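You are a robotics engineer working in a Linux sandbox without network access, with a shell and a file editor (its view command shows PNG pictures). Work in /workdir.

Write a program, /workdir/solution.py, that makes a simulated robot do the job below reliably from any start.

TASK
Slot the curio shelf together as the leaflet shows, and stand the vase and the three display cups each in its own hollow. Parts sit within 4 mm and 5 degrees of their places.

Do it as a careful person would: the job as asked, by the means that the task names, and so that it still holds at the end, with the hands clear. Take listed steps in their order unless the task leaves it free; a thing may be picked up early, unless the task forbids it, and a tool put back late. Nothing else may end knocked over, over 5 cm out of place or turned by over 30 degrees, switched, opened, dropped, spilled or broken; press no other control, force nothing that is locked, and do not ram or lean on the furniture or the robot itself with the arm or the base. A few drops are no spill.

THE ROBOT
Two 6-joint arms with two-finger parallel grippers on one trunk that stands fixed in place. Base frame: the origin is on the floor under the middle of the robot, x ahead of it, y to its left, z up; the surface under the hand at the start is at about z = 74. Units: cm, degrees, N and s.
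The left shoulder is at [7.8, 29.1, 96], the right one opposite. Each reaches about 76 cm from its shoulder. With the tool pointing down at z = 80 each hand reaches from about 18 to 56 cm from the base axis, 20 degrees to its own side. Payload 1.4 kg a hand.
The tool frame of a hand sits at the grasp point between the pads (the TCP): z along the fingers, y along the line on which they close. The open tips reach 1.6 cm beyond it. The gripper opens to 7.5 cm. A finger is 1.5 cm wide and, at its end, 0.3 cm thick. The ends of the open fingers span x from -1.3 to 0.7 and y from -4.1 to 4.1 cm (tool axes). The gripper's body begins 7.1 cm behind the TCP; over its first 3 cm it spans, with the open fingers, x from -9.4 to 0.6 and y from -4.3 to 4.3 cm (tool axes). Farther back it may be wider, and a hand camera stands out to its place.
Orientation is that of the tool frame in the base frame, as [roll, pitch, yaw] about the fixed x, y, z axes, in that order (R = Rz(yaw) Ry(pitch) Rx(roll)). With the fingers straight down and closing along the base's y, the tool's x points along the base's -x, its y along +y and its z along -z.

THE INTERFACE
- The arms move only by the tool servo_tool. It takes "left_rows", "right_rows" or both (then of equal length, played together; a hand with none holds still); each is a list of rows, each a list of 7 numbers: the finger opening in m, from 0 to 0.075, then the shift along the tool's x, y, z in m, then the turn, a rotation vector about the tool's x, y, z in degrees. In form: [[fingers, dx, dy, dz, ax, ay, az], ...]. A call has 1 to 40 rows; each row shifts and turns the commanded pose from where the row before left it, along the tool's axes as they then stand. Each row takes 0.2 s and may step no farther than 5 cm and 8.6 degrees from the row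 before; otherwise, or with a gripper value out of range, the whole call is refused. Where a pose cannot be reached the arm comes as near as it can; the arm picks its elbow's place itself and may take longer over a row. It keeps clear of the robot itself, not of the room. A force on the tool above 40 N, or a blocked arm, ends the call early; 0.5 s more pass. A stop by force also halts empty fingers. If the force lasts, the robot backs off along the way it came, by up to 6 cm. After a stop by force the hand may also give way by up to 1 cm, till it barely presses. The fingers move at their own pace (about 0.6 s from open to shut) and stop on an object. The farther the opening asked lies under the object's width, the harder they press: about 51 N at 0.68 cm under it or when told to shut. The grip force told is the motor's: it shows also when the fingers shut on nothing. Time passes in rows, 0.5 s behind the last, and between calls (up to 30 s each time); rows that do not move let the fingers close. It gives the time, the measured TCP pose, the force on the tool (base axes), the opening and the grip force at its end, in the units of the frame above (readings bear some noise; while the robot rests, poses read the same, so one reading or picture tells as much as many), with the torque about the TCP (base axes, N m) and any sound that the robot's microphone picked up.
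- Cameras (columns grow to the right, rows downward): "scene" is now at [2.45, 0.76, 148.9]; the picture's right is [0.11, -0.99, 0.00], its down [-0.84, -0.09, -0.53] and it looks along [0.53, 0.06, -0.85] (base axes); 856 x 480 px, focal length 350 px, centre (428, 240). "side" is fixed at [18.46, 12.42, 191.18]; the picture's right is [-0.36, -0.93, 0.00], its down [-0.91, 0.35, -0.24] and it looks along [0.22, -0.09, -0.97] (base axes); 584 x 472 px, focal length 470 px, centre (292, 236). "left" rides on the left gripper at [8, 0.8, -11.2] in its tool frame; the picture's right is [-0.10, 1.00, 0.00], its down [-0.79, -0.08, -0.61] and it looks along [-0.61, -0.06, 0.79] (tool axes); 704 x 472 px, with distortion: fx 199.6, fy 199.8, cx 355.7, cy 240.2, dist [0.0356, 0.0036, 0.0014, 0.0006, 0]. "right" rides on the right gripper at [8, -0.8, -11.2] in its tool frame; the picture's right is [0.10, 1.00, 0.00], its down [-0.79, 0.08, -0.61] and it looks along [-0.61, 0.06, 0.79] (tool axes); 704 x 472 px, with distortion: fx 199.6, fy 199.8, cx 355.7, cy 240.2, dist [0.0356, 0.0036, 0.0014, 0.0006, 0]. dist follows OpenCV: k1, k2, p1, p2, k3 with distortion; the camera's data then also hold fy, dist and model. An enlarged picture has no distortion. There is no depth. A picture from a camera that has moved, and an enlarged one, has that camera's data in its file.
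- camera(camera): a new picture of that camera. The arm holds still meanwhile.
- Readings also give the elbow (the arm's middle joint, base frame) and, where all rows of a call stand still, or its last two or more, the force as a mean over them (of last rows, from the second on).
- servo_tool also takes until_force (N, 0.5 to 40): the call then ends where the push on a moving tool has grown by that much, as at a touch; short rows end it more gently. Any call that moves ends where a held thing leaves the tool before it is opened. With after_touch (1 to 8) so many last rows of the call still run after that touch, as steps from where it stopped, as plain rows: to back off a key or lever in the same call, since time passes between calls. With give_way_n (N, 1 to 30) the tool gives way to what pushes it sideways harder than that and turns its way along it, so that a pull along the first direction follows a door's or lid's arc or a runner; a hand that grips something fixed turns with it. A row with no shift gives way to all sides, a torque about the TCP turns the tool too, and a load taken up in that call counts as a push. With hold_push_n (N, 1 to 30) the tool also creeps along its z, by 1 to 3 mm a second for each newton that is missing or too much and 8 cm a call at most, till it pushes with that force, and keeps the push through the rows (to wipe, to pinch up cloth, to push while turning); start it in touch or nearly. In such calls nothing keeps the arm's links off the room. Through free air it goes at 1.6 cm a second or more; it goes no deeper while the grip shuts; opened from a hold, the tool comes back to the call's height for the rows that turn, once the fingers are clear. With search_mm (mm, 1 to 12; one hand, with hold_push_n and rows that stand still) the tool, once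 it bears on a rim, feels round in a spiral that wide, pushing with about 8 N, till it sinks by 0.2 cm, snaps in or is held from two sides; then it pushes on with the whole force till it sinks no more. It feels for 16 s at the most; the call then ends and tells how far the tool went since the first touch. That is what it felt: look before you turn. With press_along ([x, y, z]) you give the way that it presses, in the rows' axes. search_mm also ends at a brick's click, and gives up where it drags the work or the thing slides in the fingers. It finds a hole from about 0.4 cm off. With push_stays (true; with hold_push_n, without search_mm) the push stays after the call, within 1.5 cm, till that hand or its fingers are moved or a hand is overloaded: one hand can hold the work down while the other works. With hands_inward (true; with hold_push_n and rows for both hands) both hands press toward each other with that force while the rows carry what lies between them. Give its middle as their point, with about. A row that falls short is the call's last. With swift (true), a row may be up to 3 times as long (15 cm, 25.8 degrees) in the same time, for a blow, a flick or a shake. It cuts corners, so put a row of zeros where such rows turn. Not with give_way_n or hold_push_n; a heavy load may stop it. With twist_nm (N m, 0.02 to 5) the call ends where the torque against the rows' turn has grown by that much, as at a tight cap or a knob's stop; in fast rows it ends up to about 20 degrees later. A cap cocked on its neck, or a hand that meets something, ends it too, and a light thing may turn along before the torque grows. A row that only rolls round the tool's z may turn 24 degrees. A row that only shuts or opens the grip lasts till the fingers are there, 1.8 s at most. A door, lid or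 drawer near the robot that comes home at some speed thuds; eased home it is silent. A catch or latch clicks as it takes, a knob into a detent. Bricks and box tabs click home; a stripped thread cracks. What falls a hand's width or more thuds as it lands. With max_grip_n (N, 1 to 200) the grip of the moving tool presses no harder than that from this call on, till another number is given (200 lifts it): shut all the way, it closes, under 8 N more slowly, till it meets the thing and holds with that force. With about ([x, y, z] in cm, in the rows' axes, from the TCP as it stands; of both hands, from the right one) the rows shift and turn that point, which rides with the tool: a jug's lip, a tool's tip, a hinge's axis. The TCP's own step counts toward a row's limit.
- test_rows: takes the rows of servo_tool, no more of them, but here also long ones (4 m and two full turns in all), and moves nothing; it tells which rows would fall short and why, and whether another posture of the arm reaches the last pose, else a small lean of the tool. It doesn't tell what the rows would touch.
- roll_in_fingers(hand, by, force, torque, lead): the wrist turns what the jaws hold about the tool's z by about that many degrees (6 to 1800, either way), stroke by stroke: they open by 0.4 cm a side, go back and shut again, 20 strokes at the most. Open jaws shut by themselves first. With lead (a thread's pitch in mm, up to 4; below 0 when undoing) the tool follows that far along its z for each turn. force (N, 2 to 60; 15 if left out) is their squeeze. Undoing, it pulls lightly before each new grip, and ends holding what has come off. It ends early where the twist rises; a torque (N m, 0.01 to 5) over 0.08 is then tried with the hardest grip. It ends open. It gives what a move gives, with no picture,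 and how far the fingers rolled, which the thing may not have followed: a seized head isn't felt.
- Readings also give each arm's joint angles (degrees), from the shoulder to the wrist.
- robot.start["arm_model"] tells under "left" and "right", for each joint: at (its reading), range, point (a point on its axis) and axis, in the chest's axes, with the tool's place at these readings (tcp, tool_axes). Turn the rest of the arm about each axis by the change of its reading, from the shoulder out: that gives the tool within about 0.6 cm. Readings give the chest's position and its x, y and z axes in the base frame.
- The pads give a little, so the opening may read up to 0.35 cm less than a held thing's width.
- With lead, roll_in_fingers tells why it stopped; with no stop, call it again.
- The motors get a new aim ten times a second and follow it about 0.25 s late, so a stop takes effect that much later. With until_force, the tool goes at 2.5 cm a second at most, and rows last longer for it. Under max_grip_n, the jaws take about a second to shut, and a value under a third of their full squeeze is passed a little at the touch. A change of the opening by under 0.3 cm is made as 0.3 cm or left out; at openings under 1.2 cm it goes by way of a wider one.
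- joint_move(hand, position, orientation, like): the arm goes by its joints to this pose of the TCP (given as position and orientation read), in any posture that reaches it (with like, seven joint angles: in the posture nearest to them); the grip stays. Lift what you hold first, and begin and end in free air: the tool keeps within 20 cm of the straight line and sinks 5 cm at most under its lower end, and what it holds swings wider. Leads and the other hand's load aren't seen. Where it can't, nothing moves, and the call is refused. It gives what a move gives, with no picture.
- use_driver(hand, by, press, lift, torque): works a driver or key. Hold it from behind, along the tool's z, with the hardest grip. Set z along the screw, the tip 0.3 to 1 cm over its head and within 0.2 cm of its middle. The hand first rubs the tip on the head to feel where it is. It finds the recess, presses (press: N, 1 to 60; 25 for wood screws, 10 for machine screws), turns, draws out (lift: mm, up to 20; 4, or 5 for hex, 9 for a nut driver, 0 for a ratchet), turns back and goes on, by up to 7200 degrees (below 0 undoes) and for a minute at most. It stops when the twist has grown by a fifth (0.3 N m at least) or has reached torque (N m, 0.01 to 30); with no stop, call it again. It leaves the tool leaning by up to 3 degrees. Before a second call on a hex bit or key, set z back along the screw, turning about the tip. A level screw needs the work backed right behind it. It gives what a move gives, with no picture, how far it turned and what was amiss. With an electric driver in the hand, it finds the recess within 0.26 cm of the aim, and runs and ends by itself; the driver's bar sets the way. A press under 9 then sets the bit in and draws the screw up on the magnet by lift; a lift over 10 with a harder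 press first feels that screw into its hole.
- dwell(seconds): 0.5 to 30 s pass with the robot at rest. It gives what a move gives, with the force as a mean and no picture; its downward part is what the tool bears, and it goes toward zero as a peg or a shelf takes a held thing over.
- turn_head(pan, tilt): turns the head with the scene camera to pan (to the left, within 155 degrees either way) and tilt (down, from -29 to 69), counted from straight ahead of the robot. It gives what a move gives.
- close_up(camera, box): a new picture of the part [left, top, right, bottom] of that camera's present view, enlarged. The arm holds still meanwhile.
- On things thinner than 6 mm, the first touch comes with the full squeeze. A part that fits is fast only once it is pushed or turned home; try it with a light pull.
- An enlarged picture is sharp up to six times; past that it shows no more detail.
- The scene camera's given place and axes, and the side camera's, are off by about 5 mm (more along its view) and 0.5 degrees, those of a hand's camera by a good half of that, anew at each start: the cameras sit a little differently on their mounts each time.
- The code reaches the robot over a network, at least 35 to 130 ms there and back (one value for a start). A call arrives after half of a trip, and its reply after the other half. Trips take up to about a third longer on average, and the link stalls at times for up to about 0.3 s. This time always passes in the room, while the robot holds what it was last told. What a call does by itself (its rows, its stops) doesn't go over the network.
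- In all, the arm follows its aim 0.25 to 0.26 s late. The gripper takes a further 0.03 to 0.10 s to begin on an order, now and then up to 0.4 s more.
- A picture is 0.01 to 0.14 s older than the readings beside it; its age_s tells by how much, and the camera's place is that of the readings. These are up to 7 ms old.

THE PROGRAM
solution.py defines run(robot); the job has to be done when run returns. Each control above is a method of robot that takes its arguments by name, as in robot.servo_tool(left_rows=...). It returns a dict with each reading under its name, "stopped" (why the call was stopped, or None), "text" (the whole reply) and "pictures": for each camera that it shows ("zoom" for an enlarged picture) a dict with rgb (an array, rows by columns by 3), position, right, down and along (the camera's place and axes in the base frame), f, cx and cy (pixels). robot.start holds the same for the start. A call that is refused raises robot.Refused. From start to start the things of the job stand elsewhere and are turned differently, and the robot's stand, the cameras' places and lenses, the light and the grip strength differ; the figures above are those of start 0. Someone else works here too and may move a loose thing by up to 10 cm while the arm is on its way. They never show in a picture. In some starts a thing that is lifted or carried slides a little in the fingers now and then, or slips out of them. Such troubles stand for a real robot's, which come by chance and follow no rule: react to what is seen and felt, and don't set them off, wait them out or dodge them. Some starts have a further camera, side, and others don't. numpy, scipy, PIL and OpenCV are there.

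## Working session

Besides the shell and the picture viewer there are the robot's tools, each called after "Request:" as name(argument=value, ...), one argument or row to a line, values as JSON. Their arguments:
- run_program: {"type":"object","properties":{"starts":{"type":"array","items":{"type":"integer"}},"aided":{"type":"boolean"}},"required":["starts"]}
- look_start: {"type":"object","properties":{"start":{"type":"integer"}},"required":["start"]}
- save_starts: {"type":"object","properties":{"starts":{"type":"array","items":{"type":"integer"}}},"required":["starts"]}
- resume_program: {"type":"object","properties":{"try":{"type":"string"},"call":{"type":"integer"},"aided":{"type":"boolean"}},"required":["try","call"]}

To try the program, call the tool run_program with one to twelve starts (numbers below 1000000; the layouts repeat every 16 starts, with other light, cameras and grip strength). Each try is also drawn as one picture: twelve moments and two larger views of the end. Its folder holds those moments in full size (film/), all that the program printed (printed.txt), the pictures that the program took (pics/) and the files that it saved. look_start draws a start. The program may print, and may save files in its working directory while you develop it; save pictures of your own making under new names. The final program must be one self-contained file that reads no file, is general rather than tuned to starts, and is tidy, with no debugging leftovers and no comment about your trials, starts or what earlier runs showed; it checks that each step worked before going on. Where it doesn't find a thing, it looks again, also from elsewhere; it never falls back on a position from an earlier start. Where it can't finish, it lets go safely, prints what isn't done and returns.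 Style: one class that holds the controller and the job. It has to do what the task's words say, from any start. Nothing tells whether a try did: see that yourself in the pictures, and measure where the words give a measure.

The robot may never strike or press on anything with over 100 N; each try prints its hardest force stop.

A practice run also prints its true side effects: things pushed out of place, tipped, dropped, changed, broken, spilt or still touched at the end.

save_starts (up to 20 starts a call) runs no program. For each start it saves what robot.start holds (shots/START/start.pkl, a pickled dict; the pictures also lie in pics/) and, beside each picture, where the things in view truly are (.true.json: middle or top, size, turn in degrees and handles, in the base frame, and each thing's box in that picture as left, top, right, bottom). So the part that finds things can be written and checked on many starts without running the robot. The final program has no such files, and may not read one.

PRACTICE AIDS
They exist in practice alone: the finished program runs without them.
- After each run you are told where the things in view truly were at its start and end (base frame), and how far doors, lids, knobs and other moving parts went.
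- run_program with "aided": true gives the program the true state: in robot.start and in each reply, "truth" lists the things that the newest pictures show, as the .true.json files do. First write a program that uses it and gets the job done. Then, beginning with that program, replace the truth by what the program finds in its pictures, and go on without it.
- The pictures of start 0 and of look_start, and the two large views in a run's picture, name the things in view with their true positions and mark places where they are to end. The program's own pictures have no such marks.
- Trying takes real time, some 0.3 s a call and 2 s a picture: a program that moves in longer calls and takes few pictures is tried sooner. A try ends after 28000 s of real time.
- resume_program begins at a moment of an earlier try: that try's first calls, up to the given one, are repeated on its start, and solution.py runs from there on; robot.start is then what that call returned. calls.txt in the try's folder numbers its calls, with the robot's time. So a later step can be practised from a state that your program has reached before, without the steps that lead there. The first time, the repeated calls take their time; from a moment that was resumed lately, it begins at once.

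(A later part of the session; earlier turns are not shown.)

```bash
cd /workdir && cat src/a_geometry.py src/b_shapes.py
```

```text
"""Slots the curio shelf together and stands the vase and the cups in their hollows.

Lengths are in cm and joint angles in degrees. A pose is a 4 x 4 matrix; a twist is a
shift followed by a rotation vector in radians. Most helpers also take stacks of them.
"""
from itertools import pairwise, product
from types import SimpleNamespace

import cv2
import numpy as np
from numpy.linalg import inv, norm
from scipy.linalg import block_diag
from scipy.spatial import ConvexHull
from scipy.spatial.transform import Rotation

# ---------------------------------------------------------------------------- geometry

X, Y, Z = np.eye(3)
SAME = np.eye(4)
DEGREE = np.pi / 180
TABLE = 74.0


def unit(v):
    return v / np.maximum(norm(v, axis=-1, keepdims=True), 1e-12)


def dot(a, b):
    return (a * b).sum(-1)


def twist(v):
    v = np.array(v, float)
    pose = np.tile(SAME, v.shape[:-1] + (1, 1))
    turns = Rotation.from_rotvec(v[..., 3:].reshape(-1, 3)).as_matrix()
    pose[..., :3, :3] = turns.reshape(v.shape[:-1] + (3, 3))
    pose[..., :3, 3] = v[..., :3]
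    return pose


def untwist(pose):
    turns = Rotation.from_matrix(pose[..., :3, :3].reshape(-1, 3, 3)).as_rotvec()
    return np.concatenate([pose[..., :3, 3], turns.reshape(pose.shape[:-2] + (3,))], -1)


def nudged(pose, v):
    """The pose after a twist about its own origin, along the axes in which it is given."""
    moved = twist(v)
    moved[..., :3, :3] = moved[..., :3, :3] @ pose[..., :3, :3]
    moved[..., :3, 3] += pose[..., :3, 3]
    return moved


def offset(start, end):
    """The twist that nudges one pose to another."""
    step = end @ inv(start)
    step[..., :3, 3] = end[..., :3, 3] - start[..., :3, 3]
    return untwist(step)


def shift(x=0.0, y=0.0, z=0.0):
    return twist(np.stack(np.broadcast_arrays(x, y, z, 0, 0, 0), -1))


def turn(axis, degrees):
    return twist(np.multiply.outer(np.radians(degrees), np.r_[0, 0, 0, axis]))


def frame(axes, origin):
    """The pose with these columns, made exactly orthogonal."""
    u, _, v = np.linalg.svd(axes)
    return np.vstack([np.c_[u @ v, origin], SAME[3]])


def rotate(pose, vectors):
    return vectors @ np.swapaxes(pose[..., :3, :3], -1, -2)


def carry(pose, points):
    return rotate(pose, points) + pose[..., None, :3, 3]


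def heading(pose):
    return np.degrees(np.arctan2(pose[..., 1, 0], pose[..., 0, 0]))


def lean(pose):
    return np.degrees(np.arccos(np.clip(pose[..., 2, 2], -1, 1)))


def spread(shifts, degrees):
    """The covariance of a twist with these standard deviations."""
    return np.diag(np.r_[np.ones(3) * shifts, np.ones(3) * degrees * DEGREE] ** 2 + 1e-10)


# ---------------------------------------------------------------------------- the arms

SIDES = {"left": 1, "right": -1}
OTHER = {"left": "right", "right": "left"}
LOWEST = np.array([-148, -88, 2, -88, 2, -118.0])
HIGHEST = np.array([173, 118, 175, 88, 178, 118.0])
PARKED = np.array([0, -10, 75, 50, 90, 0.0])
UPPER_ARM, FOREARM, ELBOW_BEND = 26.4, 25.22, 13.76
WRIST_LINK = 7.4
WRIST_TO_TOOL = np.array([4.32, 0, 16.68])
FRICTION = np.array([0.35, 0.9, 1.15, 0.75, 0.7, 0.7])
RUN_UP = np.array([1.0, 1.0, 2.0, 2.0, 2.0, 2.0])
HAND_CENTRE = np.array([-4, 0, -12.0])


def joint_axes(sign):
    return np.array([-sign * Z, Y, Y, Y, -sign * X, -sign * Z])


def arm_frames(sign, joints):
    """The frames behind the six joints, then the tool's, in the chest's frame."""
    links = [shift(6, 30 * sign), shift(2), shift(z=UPPER_ARM),
             turn(Y, -ELBOW_BEND) @ shift(z=FOREARM) @ turn(Y, ELBOW_BEND),
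             shift(z=WRIST_LINK) @ turn(X, 90 * sign), SAME]
    frames = [SAME]
    for k, axis in enumerate(joint_axes(sign)):
        frames.append(frames[-1] @ links[k] @ turn(axis, joints[..., k]))
    return np.stack(frames[1:] + [frames[-1] @ shift(*WRIST_TO_TOOL)], -3)


def arm_joints(sign, tool):
    """The joint angles for a tool pose in the chest's frame, and the reach left over."""
    x, z = tool[..., :3, 0], tool[..., :3, 2]
    wrist = tool[..., :3, 3] - tool[..., :3, :3] @ WRIST_TO_TOOL - [6, 30 * sign, 0]
    outward = unit(wrist * [1, 1, 0])
    across = np.cross(Z, outward)
    pitch = np.arctan2(dot(z, outward), z[..., 2]) % (2 * np.pi)
    link = np.sin(pitch)[..., None] * outward + np.cos(pitch)[..., None] * Z
    unrolled = np.cross(across, link)
    out = dot(wrist, outward) - 2 - WRIST_LINK * np.sin(pitch)
    up = wrist[..., 2] - WRIST_LINK * np.cos(pitch)
    span = np.hypot(out, up)
    bend = np.arccos(np.clip((span ** 2 - UPPER_ARM ** 2 - FOREARM ** 2)
                             / (2 * UPPER_ARM * FOREARM), -1, 1))
    shoulder = np.arctan2(out, up) - np.arctan2(FOREARM * np.sin(bend),
                                                UPPER_ARM + FOREARM * np.cos(bend))
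    elbow = bend + ELBOW_BEND * DEGREE
    joints = [-sign * np.arctan2(outward[..., 1], outward[..., 0]), shoulder, elbow,
              pitch - shoulder - elbow, np.arccos(np.clip(-sign * dot(z, across), -1, 1)),
              -sign * np.arctan2(dot(np.cross(unrolled, x), z), dot(unrolled, x))]
    return np.degrees(np.stack(joints, -1)), UPPER_ARM + FOREARM - span


def jacobian(sign, frames, point):
    """The twist of a point on the hand for one degree of each joint, one row a joint."""
    axes = np.einsum("...kij,kj->...ki", frames[..., :6, :3, :3], joint_axes(sign))
    levers = point[..., None, :] - frames[..., :6, :3, 3]
    return np.concatenate([np.cross(axes, levers), axes], -1) * DEGREE


def paced(sign, corners, speed):
    """Joint angles, one set a row, that ease along a line with these corners."""
    dense = np.vstack([np.linspace(a, b, 8, endpoint=False) for a, b in pairwise(corners)]
                      + [corners[-1]])
    tools = arm_frames(sign, dense)[:, -1]
    steps = offset(tools[:-1], tools[1:])
    effort = np.max([norm(steps[:, :3], axis=1), norm(steps[:, 3:], axis=1) / (1.9 * DEGREE),
                     np.abs(np.diff(dense, axis=0)).max(1) / 2.5], 0)
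    effort = np.r_[0, np.cumsum(effort + 1e-9)]
    rows = np.arange(1, int(effort[-1] / speed) + 5)
    pace = np.minimum(np.minimum(rows / 2, rows[::-1] / 4), 1)
    return np.stack([np.interp(np.cumsum(pace) / pace.sum() * effort[-1], effort, angles)
                     for angles in dense.T], 1)


# ---------------------------------------------------------------------------- the kit

EDGE_STEP = 0.1
TENON = 1.4
HOLLOW_DEPTH = 0.3
HALF_TURN = turn(Z, 180)

# Mean and spread of redness, blueness and lightness, as logarithms against the table top.
COLOURS = {
    "table": ((0, 0, 0), (0.05, 0.04, 0.45)),
    "dark wood": ((0.22, -0.13, -1.1), (0.1, 0.1, 0.4)),
    "red wood": ((0.47, -0.4, -0.8), (0.13, 0.16, 0.5)),
    "pale wood": ((0.04, -0.25, -0.15), (0.08, 0.12, 0.5)),
    "white": ((-0.03, 0.1, 0.2), (0.05, 0.05, 0.25)),
    "blue": ((-0.25, 0.55, -0.9), (0.2, 0.3, 0.7)),
    "yellow": ((0.22, -0.9, -0.65), (0.13, 0.35, 0.7)),
    "red": ((0.9, -0.4, -1.1), (0.3, 0.3, 0.7)),
}


def solid(corners):
    """A convex solid: its planes, and a ball around it."""
    corners = np.asarray(corners, float)
    centre = corners.mean(0)
    planes = np.unique(ConvexHull(corners).equations.round(5), axis=0)
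    return planes, centre, norm(corners - centre, axis=1).max()


def block(low, high):
    return solid(list(product(*zip(low, high))))


def placed(pose, solids):
    back = inv(pose)
    return [(planes @ back, carry(pose, centre)[0], radius) for planes, centre, radius in solids]


def clearance(points, solids, enough=np.inf):
    """The distance of each point to the nearest solid, told up to `enough`."""
    flat = points.reshape(-1, 3)
    gap = np.full(len(flat), float(enough))
    for planes, centre, radius in solids:
        near = np.flatnonzero(dot(flat - centre, flat - centre) < (radius + enough) ** 2)
        outside = (planes[:, :3] @ flat[near].T + planes[:, 3:]).max(0)
        gap[near] = np.minimum(gap[near], outside)
    return gap.reshape(points.shape[:-1])


def hidden(eye, points, solids):
    """Which of the points lie behind a solid, seen from the eye."""
    rays = unit(points - eye)
    behind = np.zeros(len(points), bool)
    for planes, centre, radius in solids:
        tangent = np.sqrt(max(dot(centre - eye, centre - eye) - radius ** 2, 0)) or -np.inf
        near = np.flatnonzero(rays @ (centre - eye) > tangent)
        start = planes[:, :3] @ eye + planes[:, 3] + 0.03
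        change = (points[near] - eye) @ planes[:, :3].T + 1e-9
        crossing = -start / change
        enters = np.where(change < 0, crossing, 0).max(1, initial=0)
        behind[near] |= enters < np.where(change > 0, crossing, 1).min(1, initial=1)
    return behind


def edge(start, end, faces, widths=(9, 9)):
    """Samples of an edge: point, direction, the two faces' normals and their widths."""
    start, end = np.array(start, float), np.array(end, float)
    way = unit(end - start)
    along = np.arange(0.15, norm(end - start) - 0.1, EDGE_STEP)[:, None]
    return np.c_[start + along * way, np.tile(np.r_[way, *faces, *widths], (len(along), 1))]


def ring(centre, radius, normal):
    angle = np.arange(0, 2 * np.pi, EDGE_STEP / radius)[:, None]
    spokes = np.cos(angle) * Y + np.sin(angle) * np.cross(normal, Y)
    return np.c_[centre + radius * spokes, np.cross(normal, spokes),
                 np.tile(np.r_[normal, normal, 9, 9], (len(angle), 1))]


def border(corners, normal):
    return [edge(a, b, (normal, normal)) for a, b in zip(corners, np.roll(corners, 1, 0))]


def slab(size, colour, slots=(), hollow=None, feet=0):
    """A board or block, with slots at these places along it and a hollow (place, radius)."""
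    half, axes, edges = np.array(size) / 2, np.eye(3), []
    body = half - feet / 2 * Z
    for k, s, t in product(range(3), (-1, 1), (-1, 1)):
        i, j = (k + 1) % 3, (k + 2) % 3
        middle, reach = half - body + body * (s * axes[i] + t * axes[j]), body * axes[k]
        edges.append(edge(middle - reach, middle + reach, (s * axes[i], t * axes[j]),
                          (size[j], size[i])))
    mouth = np.array([[-1, -1, 0], [1, -1, 0], [1, 1, 0], [-1, 1, 0]]) * [0.65, 1.65, 0]
    for x, side in product(slots, (1,) if feet else (1, -1)):
        edges += border(mouth + [x, 0, side * half[2]], side * Z)
    if hollow:
        edges.append(ring(np.array([hollow[0], 0, half[2]]), hollow[1], Z))
    rim = [(x, y, 1) for x in np.linspace(-1, 1, 6) for y in (-1, 1)] + [(-1, 0, 1), (1, 0, 1)]
    return SimpleNamespace(
        half=half, colour=colour, edges=np.vstack(edges), solids=[block(-half, half)],
        inside=np.vstack([rim * (half - [0.7, 0.7, 0.3]), rim * half * [0.8, 0.65, 0.7]]),
        outside=rim * (half + [1.3, 1.3, -0.3]),
        cloud=np.vstack([rim * half, rim * half * [1, 1, -1]]))


def upright(body, holes):
    """A plate with a chamfered tenon at each end."""
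    shoulder, edges, solids = body / 2, [], [block((-0.6, -2.9, -body / 2), (0.6, 2.9, body / 2))]
    neck, tip = shoulder + TENON - 0.3, shoulder + TENON
    for s in (-1, 1):
        edges += [ring(np.array([0.6 * s, 0, z]), 1.1, s * X) for z in holes]
        edges += [edge((0.6 * s, 2.9 * t, -shoulder), (0.6 * s, 2.9 * t, shoulder),
                       (s * X, t * Y), (5.8, 1.2)) for t in (-1, 1)]
    for s, up in product((-1, 1), (-1, 1)):
        z0, z1, z2 = up * shoulder, up * neck, up * tip
        bevel_x, bevel_y = unit(1.2 * s * X + up * Z), unit(1.2 * s * Y + up * Z)
        edges += [
            edge((-0.6, 2.9 * s, z0), (0.6, 2.9 * s, z0), (s * Y, up * Z), (body, 1.3)),
            edge((0.35 * s, -1.35, z2), (0.35 * s, 1.35, z2), (bevel_x, up * Z), (0.2, 0.2)),
            edge((-0.35, 1.35 * s, z2), (0.35, 1.35 * s, z2), (bevel_y, up * Z), (0.2, 0.2)),
            edge((0.6 * s, -1.6, z1), (0.6 * s, 1.6, z1), (bevel_x, s * X), (0.2, 0.2))]
        for t in (-1, 1):
            x, faces = 0.6 * t, (t * X, s * Y)
            edges += [edge((x, 1.6 * s, z0), (x, 2.9 * s, z0), (t * X, up * Z), (body, 1.2)),
                      edge((x, 1.6 * s, z0), (x, 1.6 * s, z1), faces, (3.2, 1.2))]
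    corners = np.array(list(product((-1, 1), repeat=3)))
    solids.append(solid(np.vstack([corners * [0.6, 1.6, neck], corners * [0.35, 1.35, tip]])))
    rim = [(0, y, z) for z in np.linspace(-1, 1, 4) for y in (-1, 1)]
    half = np.array([0.6, 2.9, tip])
    return SimpleNamespace(
        half=half, colour="red wood", edges=np.vstack(edges), solids=solids,
        inside=np.vstack([rim * np.array([0, 2.2, shoulder - 0.6]), [Z * neck, -Z * neck]]),
        outside=rim * (half + 1.3),
        cloud=np.vstack([corners * [0.6, 2.9, shoulder], corners * [0.4, 1.4, tip], rim * half * 0.6]))


def vessel(profile, colour, waist=None):
    """A round thing from its (radius, height) profile; convex above and below the waist."""
    profile = np.array(profile, float) - [0, profile[-1][1] / 2]
    arc = np.r_[0, np.cumsum(norm(np.diff(profile, axis=0), axis=1))]
    fine = np.stack([np.interp(np.arange(0, arc[-1], 0.05), arc, p) for p in profile.T], 1)
    slope = unit(np.gradient(cv2.GaussianBlur(fine, (1, 7), 0, borderType=cv2.BORDER_REPLICATE),
                             axis=0))

    def spun(section, count):
        turns = turn(Z, np.linspace(0, 360, count + 1))
        return rotate(turns, np.insert(section, 1, 0, axis=1))

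    pieces = [profile[1:-1]] if waist is None else [profile[1:waist + 1], profile[waist:-1]]
    radius, top = profile.max(0)
    return SimpleNamespace(
        half=np.array([radius, radius, top]), colour=colour, edges=None,
        surface=np.concatenate([spun(fine, 90), spun(slope[:, ::-1] * [1, -1], 90)], -1),
        solids=[solid(spun(np.r_[p[:-1:2], p[-1:]], 10).reshape(-1, 3)) for p in pieces],
        inside=spun(profile[2:-1:2] * [0.55, 0.9], 4)[1:].reshape(-1, 3),
        outside=spun(np.array([[radius + 1.6, 0]]), 8)[1:].reshape(-1, 3),
        cloud=spun(profile[1:-1:2], 8)[1:].reshape(-1, 3))


def leaflet():
    """The folded card that stands behind the plinth."""
    half = np.array([21.1, 9.65, 13.05])
    face = np.array([[-1, -1, -1], [1, -1, -1], [1, 0.58, 1], [-1, 0.58, 1]]) * half
    rim = np.vstack([np.linspace(a, b, 6) for a, b in zip(face, np.roll(face, 1, 0))])
    middle = face.mean(0)
    return SimpleNamespace(
        half=half, colour="white", edges=np.vstack(border(face, unit(Z - 1.7 * Y))),
        solids=[solid(np.vstack([face, face[:2] * [1, -1, 1]]))], cloud=rim,
        inside=middle + (rim - middle) * 0.96, outside=middle + (rim - middle) * 1.06)


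CUP = [(1.1, 0), (1.45, 0), (1.9, 0.5), (2.2, 1.2), (2.35, 2.0), (2.4, 2.5), (2.55, 2.62),
       (2.55, 2.8), (2.38, 2.9), (2.25, 2.9)]
VASE = [(1.4, 0), (1.7, 0), (2.15, 1.5), (2.45, 3.1), (2.47, 4.9), (2.2, 5.8), (1.1, 7.3),
        (1.0, 8.2), (1.0, 9.0), (1.3, 9.4), (1.25, 9.6), (1.0, 9.6)]
POSTS = [f"short upright {k}" for k in range(1, 6)]
UPRIGHTS = POSTS + ["tall upright"]
BOARDS = ["long board", "medium board", "short board"]
VESSELS = ["blue cup", "yellow cup", "red cup", "vase"]
ONE_WAY = ["plinth", "long board", "medium board"]
SHAPES = {
    "leaflet": leaflet(),
    "plinth": slab((33, 11, 2.6), "dark wood", (-13.5, 0.5, 13.5), (7, 2), feet=0.6),
    "rack": slab((18, 17, 2), "pale wood"),
    "long board": slab((23, 5.8, 1.2), "red wood", (-9.5, -5.2, 4.8, 9.5), (-0.2, 1.75)),
    "medium board": slab((18, 5.8, 1.2), "red wood", (-7, 1, 7), (-3.3, 1.75)),
    "short board": slab((15, 5.8, 1.2), "red wood", (-5, 5), (0, 1.75)),
    "tall upright": upright(13.2, (-3.3, 3.3)),
    **dict.fromkeys(POSTS, upright(6, (0,))),
    **{f"{colour} cup": vessel(CUP, colour) for colour in ("blue", "yellow", "red")},
    "vase": vessel(VASE, "white", waist=6),
}
RACK_SEATS = np.array(list(product((-6, 0, 6), (-4.8, 4.8))))
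RACK_FLOOR = -0.4

# The leaflet's steps: the part, where its underside's middle goes in the plinth's frame,
# and the steps on which it rests.
STEPS = [
    ("short upright", -13.5, -0.1, ()), ("short upright", 0.5, -0.1, ()),
    ("tall upright", 13.5, -0.1, ()),
    ("medium board", -6.5, 7.3, (0, 1)),
    ("blue cup", -9.8, 8.5 - HOLLOW_DEPTH, (3,)), ("vase", 7, 1.3 - HOLLOW_DEPTH, ()),
    ("short upright", -5.5, 7.1, (3,)),
    ("long board", 4, 14.5, (2, 6)),
    ("yellow cup", 3.8, 15.7 - HOLLOW_DEPTH, (7,)),
    ("short upright", -1.2, 14.3, (7,)), ("short upright", 8.8, 14.3, (7,)),
    ("short board", 3.8, 21.7, (9, 10)),
    ("red cup", 3.8, 22.9 - HOLLOW_DEPTH, (11,)),
]


def parts_for(step):
    return POSTS if STEPS[step][0] == "short upright" else [STEPS[step][0]]


def seat(step):
    """The pose of a step's part in the plinth's frame."""
    return shift(STEPS[step][1], 0, STEPS[step][2] + SHAPES[parts_for(step)[0]].half[2])


def feet(name):
    """The points of a part that have to meet their slots, tenons or hollow."""
    length, _, half = SHAPES[name].half
    aside = X * (length - 2) if name in BOARDS else Y * 1.6 * (name in UPRIGHTS)
    return np.array([aside, -aside]) - half * Z


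def rests(name):
    """The ways in which a part can rest on the table: its pose there and the yaws to try."""
    half = SHAPES[name].half
    standing, lying = shift(z=half[2]), shift(z=half[0]) @ turn(Y, 90)
    if name == "leaflet":
        return [(standing, range(-124, -54, 2))]
    if name == "vase":
        return [(standing, [0]), (lying, range(0, 360, 15))]
    if name in VESSELS:
        return [(standing, [0])]
    return [(lying if name in UPRIGHTS else standing, range(0, 180, 5))]


# The hand in the tool's frame: one finger with its pad at y = 0, the body and the camera.
FINGERTIP = 1.6
FINGER = np.array([(-0.9, 0, 1.6), (0.7, 0, 1.6), (-0.9, 0.3, 1.6), (0.7, 0.3, 1.6),
                   (-10.2, 0, -5.6), (0.9, 0, -5.6), (-10.2, 2.3, -5.6), (0.9, 2.3, -5.6),
                   (-9.4, 0, -7.1), (0.6, 2.3, -7.1), (0.6, 0, -7.1), (-9.4, 2.3, -7.1)])
FINGER_SOLIDS = {side: [solid(FINGER * [1, side, 1])] for side in (-1, 1)}
HAND_SOLIDS = [block((-9.4, -4.3, -10.1), (1.0, 4.3, -5.8)),
               block((-7.6, -3.3, -19), (-1, 3.3, -10))]
CAMERA_SOLIDS = [block((7.3, -2, -13.8), (10.3, 2, -10.8)), block((-1, -1.3, -13.5), (8, 1.3, -11.5))]
LINK_SOLIDS = [block((-3.5, -3.5, -3), (3.5, 3.5, UPPER_ARM + 3))]
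CHEST_SOLIDS = [block((-15, -41, -10), (15.8, 41, -6.3))]


# Balls that fill the hand: their centres, the side to which each opens, and their radii.
FINGER_BALLS = [(-0.7, 1.45, 0.15), (0.5, 1.45, 0.15), (-2, 0, 0.35), (0.4, 0, 0.35),
                (-4, -2.3, 0.65), (-1.8, -2.3, 0.65), (0.2, -2.3, 0.65), (-6.6, -4, 0.9),
                (-0.1, -4, 0.9)] + [(x, -5.9, 1.15) for x in (-9, -6, -3, -0.3)]
BALL_CENTRES, BALL_SIDES, BALL_RADII = np.hsplit(np.array(
    [(x, side * r, z, side, r) for x, z, r in FINGER_BALLS for side in (-1, 1)]
    + [(x, y, -8.6, 0, 1.7) for x in (-7.8, -4.4, -1) for y in (-2.7, 0, 2.7)]
    + [(-4.3, 0, -13, 0, 3.5), (1, 0, -12.5, 0, 1.3), (4.5, 0, -12.5, 0, 1.3),
       (8.8, -0.7, -12.3, 0, 1.5), (8.8, 0.7, -12.3, 0, 1.5)]), [3, 4])
ARM_RADII = np.r_[BALL_RADII[:, 0], np.full(6, 4.2)]
ARM_MARGINS = np.r_[0.5 + 0.13 * norm(BALL_CENTRES - FINGERTIP * Z, axis=1), np.full(6, 3)]
WIDE_OPEN = 7.5


def hand_balls(opening):
    return BALL_CENTRES + np.multiply.outer(opening, BALL_SIDES * Y / 2)


def hand_solids(opening):
    return HAND_SOLIDS + [s for side, finger in FINGER_SOLIDS.items()
                          for s in placed(shift(y=side * opening / 2), finger)]


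def symmetries(name):
    """The turns that leave a part looking the same."""
    if name in VESSELS:
        return turn(Z, np.arange(0, 360, 20))
    if name in UPRIGHTS:
        return np.array([SAME, HALF_TURN, turn(X, 180), turn(Y, 180)])
    return np.array([SAME] if name in ONE_WAY else [SAME, HALF_TURN])


def grips(turns, points, yaws, tilts, beyond, width, opening, cost=0.0):
    """Grips from above on the part turned in these ways, with the fingertips reaching
    `beyond` each point. A positive tilt lowers the side of the hand that has the camera."""
    found = []
    for turned, point, yaw, tilt in product(turns, points, yaws, tilts):
        corner = 0 if beyond else 0.8 * abs(np.sin(tilt * DEGREE))
        pose = (turned @ shift(*(point + corner * Z)) @ turn(Z, yaw) @ turn(Y, 180 - tilt)
                @ shift(0.1 + 0.2 * beyond, 0, beyond - FINGERTIP))
        found.append(SimpleNamespace(pose=pose, width=width, opening=opening, cost=(
            cost + ((tilt - 12) / 50) ** 2 + (point[0] / 9) ** 2)))
    return found


def grips_for(name):
    """The tool poses, in the part's frame, in which a hand can hold it."""
    length, _, top = SHAPES[name].half
    flat, round_about = range(-35, 41, 10), range(0, 360, 20)
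    if name in BOARDS:
        wall = 1.85 if name == "short board" else 1.35
        return (grips([SAME], [(x, 0, -0.4) for x in (-4, -2, 0, 2, 4)], (0, 180), flat, 0,
                      5.8, WIDE_OPEN)
                + grips(turn(X, [90, -90]), [(x, 0, 1.6) for x in (-2.5, 0, 2.5)], (0, 180),
                        range(-30, 46, 15), 1.3, 1.2, 3.6)
                + grips([SAME, HALF_TURN], [(length - wall / 2, 0, -0.3)], (90, 270),
                        range(5, 46, 10), 0, wall, wall + 0.9, cost=2))
    if name in UPRIGHTS:
        turns = symmetries(name)
        return (grips(turns, [(0, 0, top - 2.3)], (90,), range(-30, 81, 10), 1.2, 1.2, 3.6)
                + grips(turns @ turn(Y, 90), [(x, 0, -0.4) for x in (2.6 - top, 0, top - 2.6)], (0,),
                        flat, 0, 5.8, WIDE_OPEN, cost=1))
    if name == "vase":
        return grips([SAME], [(0, 0, top - 0.3)], round_about, range(-20, 81, 10), 0.9, 2.6, 5)
    return grips([SAME], [(0, 0, top - 0.2)], round_about, range(-20, 79, 7), 1.2, 5.1, 7)


def clashes(givers, takers):
    """For each pair of grips on one part, the cost of the two hands' nearness."""
    def gaps(holders, others):
        ways = np.array([g.pose for g in others])[:, None] @ shift(z=[0, -2.5, -5])
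        balls = carry(ways, hand_balls([[g.opening] for g in others]))
        return np.array([(clearance(balls, placed(g.pose, hand_solids(g.opening) + CAMERA_SOLIDS), 6)
                          - BALL_RADII.T).min((1, 2)) for g in holders])

    gap = np.minimum(gaps(givers, takers), gaps(takers, givers).T)
    return np.where(gap > 0.9, 2 * np.maximum(1 - gap / 3, 0), np.inf)


GRIPS = {name: grips_for(name) for name in BOARDS + UPRIGHTS + VESSELS}
```

```bash
cd /workdir && cat src/c_vision.py src/e_world.py
```

```text
# ---------------------------------------------------------------------------- pictures

CAMERA_MOUNTS = {
    side: frame(np.array([[-0.0975 * s, 0.9952, 0], [-0.787, -0.077 * s, -0.612],
                          [-0.609, -0.0597 * s, 0.791]]).T, [8, 0.8 * s, -11.2])
    for side, s in SIDES.items()}
DIRECTIONS = 12


def picture_pose(picture):
    return frame(np.c_[picture["right"], picture["down"], picture["along"]], picture["position"])


def make_view(camera, picture):
    """A picture without distortion, with its gradients relative to the local brightness."""
    smooth = cv2.GaussianBlur(picture["rgb"].astype(np.float32), (0, 0), 1.0)
    gain = 1 / (cv2.blur(smooth.mean(2), (7, 7)) + 25)[..., None]
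    return SimpleNamespace(
        camera=camera, rgb=picture["rgb"], f=picture["f"], size=np.array(smooth.shape[1::-1]),
        centre=np.array([picture["cx"], picture["cy"]]) - 0.5, edge_maps=None,
        gx=cv2.Sobel(smooth, -1, 1, 0, scale=1 / 8) * gain,
        gy=cv2.Sobel(smooth, -1, 0, 1, scale=1 / 8) * gain)


def pixels(view, points):
    return view.centre + view.f * points[..., :2] / np.maximum(points[..., 2:], 1e-3)


def lookup(image, spots):
    """The image's values at these pixels; beyond its border those at the border."""
    columns = np.clip(spots[..., 0] + 0.5, 0, image.shape[1] - 1).astype(int)
    rows = np.clip(spots[..., 1] + 0.5, 0, image.shape[0] - 1).astype(int)
    return image[rows, columns]


def tints(rgb):
    red, green, blue = np.moveaxis(np.log(cv2.GaussianBlur(rgb.astype(np.float32), (0, 0), 2) + 5), -1, 0)
    return np.dstack([red - green, blue - (red + green) / 2, (red + green + blue) / 3])


def likeness(tint, colour):
    mean, deviation = np.float32(COLOURS[colour])
    return np.exp(-0.5 * (((tint - mean) / deviation) ** 2).sum(-1))


def outline(shape, eye, focal):
    """Points and directions of the shape's edges that face an eye, all in the shape's frame."""
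    if shape.edges is None:
        grid = shape.surface
        facing = dot(eye - grid[..., :3], grid[..., 3:])
        found = []
        for a, b in ((np.s_[:-1], np.s_[1:]), (np.s_[:, :-1], np.s_[:, 1:])):
            flips = facing[a] * facing[b] < 0
            share = (facing[a][flips] / (facing[a][flips] - facing[b][flips]))[:, None]
            found.append(grid[a][flips] * (1 - share) + grid[b][flips] * share)
        points, normals = np.hsplit(np.vstack(found), 2)
        return points, unit(np.cross(normals, eye - points))
    edges = shape.edges
    rays = eye - edges[:, :3]
    first, second = dot(edges[:, 6:9], rays), dot(edges[:, 9:12], rays)
    narrower = np.minimum(first * edges[:, 12], second * edges[:, 13]) * focal / dot(rays, rays)
    shown = ((first > 0) != (second > 0)) | ((first > 0) & (narrower > 3))
    return edges[shown, :3], edges[shown, 3:6]


def image_normals(view, pose, points, directions):
    """The pixels of edge points and the edges' normals there; pose leads to the camera."""
    spots = pixels(view, carry(pose, points))
    way = unit(pixels(view, carry(pose, points + 0.01 * directions)) - spots)
    return spots, way[:, ::-1] * [-1, 1]


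def edge_candidates(view, spots, normals, reach):
    """The four strongest parallel edges within reach of each spot: offsets and weights."""
    steps = np.arange(-reach - 1, reach + 2, dtype=np.float32)
    gx = gy = 0
    for aside in (-2, 0, 2):
        starts = spots + aside * normals[:, ::-1] * [1, -1]
        where = (starts[:, None] + steps[:, None] * normals[:, None]).astype(np.float32)
        gx = gx + cv2.remap(view.gx, where, None, cv2.INTER_LINEAR) / 3
        gy = gy + cv2.remap(view.gy, where, None, cv2.INTER_LINEAR) / 3
    nx, ny = normals.T[..., None, None]
    across, along = norm(gx * nx + gy * ny, axis=2), norm(gx * ny - gy * nx, axis=2)
    before, here, after = across[:, :-2], across[:, 1:-1], across[:, 2:]
    strength = np.where((here > before) & (here >= after), here - 2 * along[:, 1:-1], 0)
    vertex = 0.5 * (before - after) / np.minimum(before - 2 * here + after, -1e-9)
    best = np.argsort(-strength, axis=1)[:, :4]
    return (np.take_along_axis(steps[1:-1] + np.clip(vertex, -0.5, 0.5), best, 1),
            np.take_along_axis(np.clip((strength - 0.012) / 0.04, 0, 1), best, 1))


def edge_maps(view):
    """For each direction, every pixel's distance to an edge that runs that way."""
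    if view.edge_maps is None:
        xx, xy, yy = [cv2.GaussianBlur(dot(a, b), (0, 0), 0.8) for a, b in
                      ((view.gx, view.gx), (view.gx, view.gy), (view.gy, view.gy))]
        size, angle = 4000 * np.sqrt(np.hypot(xx - yy, 2 * xy)), np.arctan2(2 * xy, xx - yy) / 2
        found = cv2.Canny((size * np.cos(angle)).astype(np.int16),
                          (size * np.sin(angle)).astype(np.int16), 80, 140, L2gradient=True) > 0
        masks = [found & (np.cos(2 * (angle - k * np.pi / DIRECTIONS)) > np.cos(32 * DEGREE))
                 for k in range(DIRECTIONS)]
        view.edge_maps = np.stack([cv2.distanceTransform(np.uint8(~m), cv2.DIST_L2, 3) for m in masks])
    return view.edge_maps


def edge_search(view, pose, points, directions, covariance, rng):
    """A random search for the motions (pose @ motion) that lay the edges best on the picture."""
    maps, scale = edge_maps(view), np.linalg.cholesky(covariance)
    spots, normals = image_normals(view, pose, points, directions)
    bins = np.round(np.arctan2(normals[:, 1], normals[:, 0]) / np.pi * DIRECTIONS).astype(int)

    def moved(trials):
        return pixels(view, carry(pose @ twist(trials @ scale.T), points))

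    def score(trials, tolerance):
        u, v = np.moveaxis(np.clip(moved(trials) + 0.5, 0, view.size - 1).astype(int), -1, 0)
        agreement = 1 / (1 + (maps[bins % DIRECTIONS, v, u] / tolerance) ** 2)
        return agreement.mean(-1) - 0.004 * dot(trials, trials)

    trials = np.vstack([np.zeros(6), rng.normal(size=(2000, 6))])
    tolerance = max(2.0, np.median(norm(moved(trials[:50]) - spots, axis=-1)) / 4)
    trials = trials[np.argsort(-score(trials, tolerance))[:24]]
    for step in 0.4 * 0.68 ** np.arange(7):
        brood = trials[:, None] + step * rng.normal(size=(len(trials), 800 // len(trials), 6))
        brood[:, 0] = trials
        scores = score(brood, tolerance)
        best = np.argsort(-scores.max(1))[:max(4, int(0.7 * len(trials)))]
        trials, tolerance = brood[best, scores.argmax(1)[best]], max(1.5, 0.75 * tolerance)
    places = moved(trials)
    distinct = [k for k in range(len(trials))
                if all(norm(places[k] - places[j], axis=1).mean() > 2 for j in range(k))]
    return twist(trials[distinct] @ scale.T)


# ---------------------------------------------------------------------------- the job

ANCHORED = spread(0, 0)
RESTING = spread((0.1, 0.1, 0), (0, 0, 0.3))
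NUDGED = spread((0.5, 0.5, 0), (0, 0, 3))
SHIFTED = spread((1, 1, 0), (0, 0, 4))
STILL = spread((0.05, 0.05, 0), (0, 0, 0.1))
LYING = spread((0.25, 0.25, 0), (0, 0, 0.8))
SEATED = spread((0.05, 0.05, 0.03), 0.4)
UNSEATED = spread(0.4, 3)
HELD = spread((0.2, 0.15, 0.2), (0.7, 1.5, 0.7))
SLID = spread((0.8, 0.15, 0.8), (1.5, 8, 1.5))
HEAD_PLAY = spread(0.15, 0.12)
HAND_PLAY = spread(0.2, 0.4)
# What lies between the readings and the true hand: the joints' offsets, their sag under
# load, the arm's place on the chest, and a twist that holds near the present pose only.
BIAS_DOUBT = block_diag(np.diag(np.square([0.7, 1.2, 1.5, 2.5, 2, 2, 0, 0.01, 0.015, 0.04, 0.04, 0,
                                           0.6, 0.6, 0.6])), HAND_PLAY)
FOUND = 0.5
HAND_OVER_COST = 2.0
WORK_AREA = np.array(list(product((17, 88), (-48, 62), (TABLE,))), float)
TABLE_GRID = np.stack(np.meshgrid(np.arange(12, 96.0), np.arange(-50, 70.0), TABLE,
                                  indexing="ij"), -1)[:, :, 0]


class Trouble(Exception):
    """A step didn't go as planned."""


class CurioShelfJob:
    """Keeps a model of the table in step with the cameras and builds the shelf in it."""

    def __init__(self, robot):
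        self.robot = robot
        self.reading = robot.start
        self.rng = np.random.default_rng(0)
        self.chest = frame(np.transpose(self.reading["chest axes"]), self.reading["chest position"])
        self.local, self.parent = {}, {}
        self.lenses = {side: make_view(f"{side} camera", robot.start["pictures"][side])
                       for side in SIDES}
        self.arms = {side: self.new_arm(side) for side in SIDES}
        for side in SIDES:
            self.update_hand(side)
            self.put(f"{side} camera", CAMERA_MOUNTS[side], side)
        self.room = [block((-100, -200, 0), (200, 200, TABLE))] + placed(self.chest, CHEST_SOLIDS)
        self.bare = None
        self.built = {}

    # ------------------------------------------------------------------ the model

    def put(self, name, local, parent=None):
        self.local[name], self.parent[name] = local, parent

    def chain(self, name):
        return [name] + self.chain(self.parent[name]) if name else []

    def pose(self, name):
        return self.pose(self.parent[name]) @ self.local[name] if name else SAME

    def pivot(self, name):
        """The frame in which a frame's twists are told: its origin with its parent's axes."""
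        return self.pose(self.parent[name]) @ shift(*self.local[name][:3, 3])

    def attach(self, name, parent):
        self.put(name, inv(self.pose(parent)) @ self.pose(name), parent)

    def forget(self, name):
        for other in self.family(name):
            del self.local[other], self.parent[other]

    def parts(self):
        return [name for name in self.local if name in SHAPES]

    def family(self, name):
        """The part and all that stands in it or on it."""
        return [other for other in self.parts() if name in self.chain(other)]

    def solids(self, without=()):
        return [s for name in self.parts() if name not in without
                for s in placed(self.pose(name), SHAPES[name].solids)]

    def arm_solids(self, side, with_camera=True):
        arm, hand = self.arms[side], self.pose(side)
        solids = placed(hand, hand_solids(self.reading[f"{side}_width"]) + CAMERA_SOLIDS * with_camera)
        links = self.chest @ arm_frames(arm.sign, arm.joints)
        return (solids + placed(links[1], LINK_SOLIDS)
                + placed(links[2] @ turn(Y, -ELBOW_BEND), LINK_SOLIDS))

    def blinds(self, camera, without=()):
        """All that can stand in this camera's way."""
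        return self.solids(without) + self.room[1:2] + [
            s for side in SIDES for s in self.arm_solids(side, self.parent[camera] != side)]

    # ------------------------------------------------------------------ fitting to pictures

    def visible_edges(self, view, names):
        """For each part, well spaced points and directions of the edges that the view shows."""
        camera, found = self.pose(view.camera), {}
        for name in names:
            relative = inv(camera) @ self.pose(name)
            points, directions = outline(SHAPES[name], inv(relative)[:3, 3], view.f)
            seen = carry(relative, points)
            spots = pixels(view, seen)
            framed = np.flatnonzero((seen[:, 2] > 2) & ((spots > 4) & (spots < view.size - 5)).all(1))
            kept = framed[np.unique((spots[framed] // 5) @ [1, 4096], return_index=True)[1]]
            found[name] = points[kept], directions[kept]
        spots = [carry(self.pose(name), found[name][0]) for name in names]
        behind = hidden(camera[:3, 3], np.vstack(spots), self.blinds(view.camera))
        masks = np.split(~behind, np.cumsum([len(s) for s in spots]))
        return {name: (found[name][0][m], found[name][1][m])
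                for name, m in zip(names, masks) if m.sum() > 2}

    def moves(self, name, part, view):
        """1 if moving the frame `name` moves the part in the view, -1 if it moves the camera."""
        return (name in self.chain(part)) - (name in self.chain(view.camera))

    def match_edges(self, views, names, reach):
        """Where the pictures have edges near those of the parts that these frames move."""
        matches = []
        for view in views:
            subjects = [p for p in self.parts() if any(self.moves(n, p, view) for n in names)]
            edges = self.visible_edges(view, subjects) if subjects else {}
            for part, (points, directions) in edges.items():
                relative = inv(self.pose(view.camera)) @ self.pose(part)
                spots, normals = image_normals(view, relative, points, directions)
                offsets, weights = edge_candidates(view, spots, normals, reach)
                matches.append((view, part, points, normals,
                                dot(spots, normals)[:, None] + offsets, weights))
        return matches

    def fit(self, views, priors, reaches=(6, 3, 2)):
        """Moves the frames in `priors`, as far as their covariances allow, till the model's
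        edges lie on the pictured ones. Gives each part's count of met and of expected edge
        points, and each frame's remaining covariance."""
        names, start = list(priors), dict(self.local)
        slots = {name: slice(6 * k, 6 * k + 6) for k, name in enumerate(names)}
        firmness = block_diag(*[inv(priors[name]) for name in names])
        for reach in reaches:
            matches = self.match_edges(views, names, reach)
            for scale in np.maximum(reach * np.array([0.6, 0.45, 0.35]), 0.8):
                drift = np.concatenate([offset(start[n], self.local[n]) for n in names])
                normal, pull, hits = firmness.copy(), -firmness @ drift, {}
                for view, part, points, normals, places, weights in matches:
                    camera, world = self.pose(view.camera), carry(self.pose(part), points)
                    seen = carry(inv(camera), world)
                    misses = places - dot(pixels(view, seen), normals)[:, None]
                    met = ((weights > 0.15) & (np.abs(misses) < 1.3)).any(1)
                    hits[part] = hits.get(part, 0) + np.array([met.sum(), len(met)])
                    weights = weights / (1 + (misses / scale) ** 2) ** 2 / (2 * scale) ** 2
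                    miss = np.take_along_axis(misses, weights.argmax(1)[:, None], 1)[:, 0]
                    slope = rotate(camera, view.f / seen[:, 2:] * np.c_[
                        normals, -dot(normals, seen[:, :2]) / seen[:, 2]])
                    columns, rows = [], []
                    for name in filter(lambda n: self.moves(n, part, view), names):
                        back = inv(self.pivot(name))
                        push = self.moves(name, part, view) * rotate(back, slope)
                        rows += [push, np.cross(carry(back, world), push)]
                        columns += range(slots[name].start, slots[name].stop)
                    rows = np.hstack(rows)
                    weighted = rows.T * weights.max(1)
                    normal[np.ix_(columns, columns)] += weighted @ rows
                    pull[columns] += weighted @ miss
                for name, step in zip(names, np.linalg.solve(normal, pull).reshape(-1, 6)):
                    self.local[name] = nudged(self.local[name], step)
        covariance = inv(normal)
        return SimpleNamespace(hits=hits, covariance={n: covariance[s, s] for n, s in slots.items()})

    @staticmethod
    def agreement(result, names=None):
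        """The share of the expected edge points that a fit has met."""
        met, expected = sum((h for n, h in result.hits.items() if names is None or n in names),
                            np.zeros(2))
        return met / (expected + 10)

    def best_fit(self, views, priors, name, starts, judged=None):
        """Fits from each of these local poses of one frame and keeps the best outcome."""
        before, outcomes = dict(self.local), []
        for start in starts:
            self.local = {**before, name: start}
            result = self.fit(views, priors)
            outcomes.append((self.agreement(result, judged), self.local, result))
        _, self.local, result = max(outcomes, key=lambda outcome: outcome[0])
        return result

    def guesses(self, view, name, covariance, count=2):
        """Local poses of a frame, within the covariance, at which the view's edges fit well."""
        subjects = [p for p in self.parts() if self.moves(name, p, view)]
        edges = self.visible_edges(view, subjects) if subjects else {}
        if not edges:
            return []
        relative = {p: inv(self.pivot(name)) @ self.pose(p) for p in edges}
        points = np.vstack([carry(relative[p], e[0]) for p, e in edges.items()])
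        directions = np.vstack([rotate(relative[p], e[1]) for p, e in edges.items()])
        some = self.rng.permutation(len(points))[:200]
        motions = edge_search(view, inv(self.pose(view.camera)) @ self.pivot(name),
                              points[some], directions[some], covariance, self.rng)[:count]
        motions = inv(motions) if name in self.chain(view.camera) else motions
        return list(nudged(self.local[name], untwist(motions)))

    # ------------------------------------------------------------------ finding things

    def zoom(self, camera, box):
        reply = self.robot.close_up(camera=camera, box=[float(v) for v in box])
        return reply["pictures"]["zoom"]

    def picture(self, camera, points, most):
        """A new view from a camera, enlarged up to `most` times around these points."""
        lens = self.lenses[camera]
        spots = np.clip(self.spots(lens, points), 0, lens.size)
        low, high = spots.min(0), spots.max(0)
        span = lens.size * np.clip(1.25 * ((high - low) / lens.size).max(), 1 / most, 1)
        corner = np.clip((low + high - span) / 2, 0, lens.size - span)
        return make_view(lens.camera, self.zoom(camera, [*corner, *(corner + span)]))

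    def panorama(self):
        """The work area, put together from four enlarged pictures of the head's camera."""
        whole = self.lenses["scene"]
        corners = pixels(whole, carry(inv(self.pose("scene")), WORK_AREA))
        low, high = np.maximum(corners.min(0), 0), np.minimum(corners.max(0), whole.size)
        gain = (1.96 * whole.size / (high - low)).min()
        span = whole.size / gain
        rgb = np.zeros((*(gain * (high - low)).astype(int)[::-1], 3), np.uint8)
        focal, centre = gain * whole.f, gain * (whole.centre + 0.5 - low)
        for corner in product(*zip(low, np.maximum(high - span, 0))):
            tile = self.zoom("scene", [*corner, *(corner + span)])
            ratio = focal / tile["f"]
            offset = centre - 0.5 - ratio * (np.array([tile["cx"], tile["cy"]]) - 0.5)
            cv2.warpAffine(tile["rgb"], np.c_[ratio * np.eye(2), offset], rgb.shape[1::-1], rgb,
                           cv2.INTER_LINEAR, cv2.BORDER_TRANSPARENT)
        return make_view("scene", {"rgb": rgb, "f": focal, "cx": centre[0], "cy": centre[1]})

    def spots(self, view, points):
        return pixels(view, carry(inv(self.pose(view.camera)), points))

    def table_tints(self, view):
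        """The view's tints, measured against those of the bare table."""
        tint, ground = tints(view.rgb), TABLE_GRID[18:50, 35:90].reshape(-1, 3)
        spots = self.spots(view, ground)
        bare = ((spots > 0) & (spots < view.size)).all(1) & ~hidden(
            self.pose(view.camera)[:3, 3], ground, self.blinds(view.camera))
        samples = lookup(tint, spots[bare] if bare.any() else spots)
        return tint - np.median(samples[samples[:, 2] >= np.median(samples[:, 2])], 0)

    def map_table(self, view, tint):
        """Finds the wall at the table's left edge, and the spots where the top is bare."""
        across = np.arange(30, 70, 0.25)
        strip = np.stack(np.broadcast_arrays(np.arange(30, 80.0)[:, None], across, TABLE), -1)
        lightness = np.median(lookup(tint, self.spots(view, strip))[..., 2], axis=0)
        wall = across[np.argmax(lightness[:-4] - lightness[4:]) + 2] + 0.5
        self.room[2:] = [block((-100, wall, 0), (200, wall + 50, 200))]
        bare = likeness(lookup(tint, self.spots(view, TABLE_GRID)), "table") > 0.15
        self.bare = np.uint8(bare & (TABLE_GRID[..., 1] < wall))

    def covered(self, view):
        """The view's pixels that known things or the robot fill."""
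        camera = self.pose(view.camera)
        grid = np.stack(np.meshgrid(*[np.arange(3, n, 6) for n in view.size]), -1)
        far = 200 * np.dstack([(grid - view.centre) / view.f, np.ones(grid.shape[:2])])
        mask = hidden(camera[:3, 3], carry(camera, far.reshape(-1, 3)), self.blinds(view.camera))
        return cv2.resize(np.uint8(mask.reshape(grid.shape[:2])), view.size) > 0

    def colour_candidates(self, name, view, tint):
        """The resting poses on the table at which the view best has the part's colour."""
        shape, covered = SHAPES[name], self.covered(view)
        like = likeness(tint, shape.colour) + 0.5 * (name == "rack") * likeness(tint, "red wood")
        like[covered] = 0
        like[[0, -1]] = like[:, [0, -1]] = 0
        nearby = cv2.dilate(like, np.ones((21, 21)))
        like[covered] = 0.25
        found, apart = [], max(2.5, 0.6 * shape.half[1])
        for rest, yaws in rests(name):
            ground = TABLE_GRID.reshape(-1, 3)
            ground = ground[lookup(nearby, self.spots(view, ground + rest[:3, 3])) > 0.3]
            ground = ground[clearance(ground + rest[:3, 3], self.solids() + self.room[2:], 3) > 2]
            poses = np.concatenate([shift(*ground.T) @ (turn(Z, yaw) @ rest) for yaw in yaws])
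            scores = np.concatenate([
                lookup(like, self.spots(view, carry(some, shape.inside))).mean(1)
                - 0.7 * lookup(like, self.spots(view, carry(some, shape.outside))).mean(1)
                for some in np.split(poses, len(yaws))])
            for _ in range(3):
                if len(scores) and scores.max() > 0.12:
                    found.append((scores.max(), poses[scores.argmax()]))
                    scores[norm(poses[:, :3, 3] - found[-1][1][:3, 3], axis=1) < apart] = 0
        return [pose for score, pose in found if score > 0.6 * max(s for s, _ in found)]

    def search(self, view, name, poses, covariance):
        """Fits a loose part from around these poses, either way round; gives the agreement."""
        starts = []
        for pose, turned in product(poses, [SAME, HALF_TURN] if name in ONE_WAY else [SAME]):
            self.put(name, pose @ turned)
            starts += self.guesses(view, name, covariance)
        return self.agreement(self.best_fit([view], {name: NUDGED}, name, starts)) if starts else 0

    def find(self, name, view, tint):
        """Looks for a part on the table and adds it to the model."""
        poses = self.colour_candidates(name, view, tint)
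        if self.search(view, name, poses, SHIFTED) < FOUND and poses:
            self.forget(name)
        return name in self.local

    def find_rack(self, view, tint):
        """Finds the rack with its uprights, of which the tall one may be in any seat."""
        def fill(tall_seat):
            for name, seat in zip(UPRIGHTS, np.roll(RACK_SEATS, -1 - tall_seat, axis=0)):
                self.put(name, shift(*seat, RACK_FLOOR + SHAPES[name].half[2]), "rack")
            return self.agreement(self.fit([view], {"rack": RESTING}, (3,)))

        poses = self.colour_candidates("rack", view, tint)
        if poses:
            self.put("rack", poses[0])
            fill(0)
            self.search(view, "rack", [p @ turn(Z, a) for p in poses for a in (0, 90)], SHIFTED)
            if fill(max(range(len(RACK_SEATS)), key=fill)) < FOUND:
                self.forget("rack")

    def find_missing(self, view, tint):
        """Adds to the model whatever it lacks and the view shows."""
        for name in ["leaflet", "plinth"] + BOARDS + ["rack"] + VESSELS + UPRIGHTS:
            if name == "rack" and not any(n in self.local for n in UPRIGHTS):
                self.find_rack(view, tint)
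            elif name not in self.local:
                self.find(name, view, tint)

    def loose(self):
        return [name for name in self.parts() if self.parent[name] is None]

    def survey(self, view):
        """Brings the model in line with a view from the head, and places that camera better."""
        tint = self.table_tints(view)
        self.map_table(view, tint)
        for _ in range(2):
            self.find_missing(view, tint)
            result = self.fit([view], {"scene": self.scene_doubt,
                                       **dict.fromkeys(self.loose(), NUDGED)}, (4, 2, 2))
            for name in self.loose():
                if name in ONE_WAY or self.agreement(result, self.family(name)) < 0.7:
                    self.search(view, name, [self.local[name]], SHIFTED)
        self.scene_doubt = result.covariance["scene"]
        self.map_table(view, tint)
```

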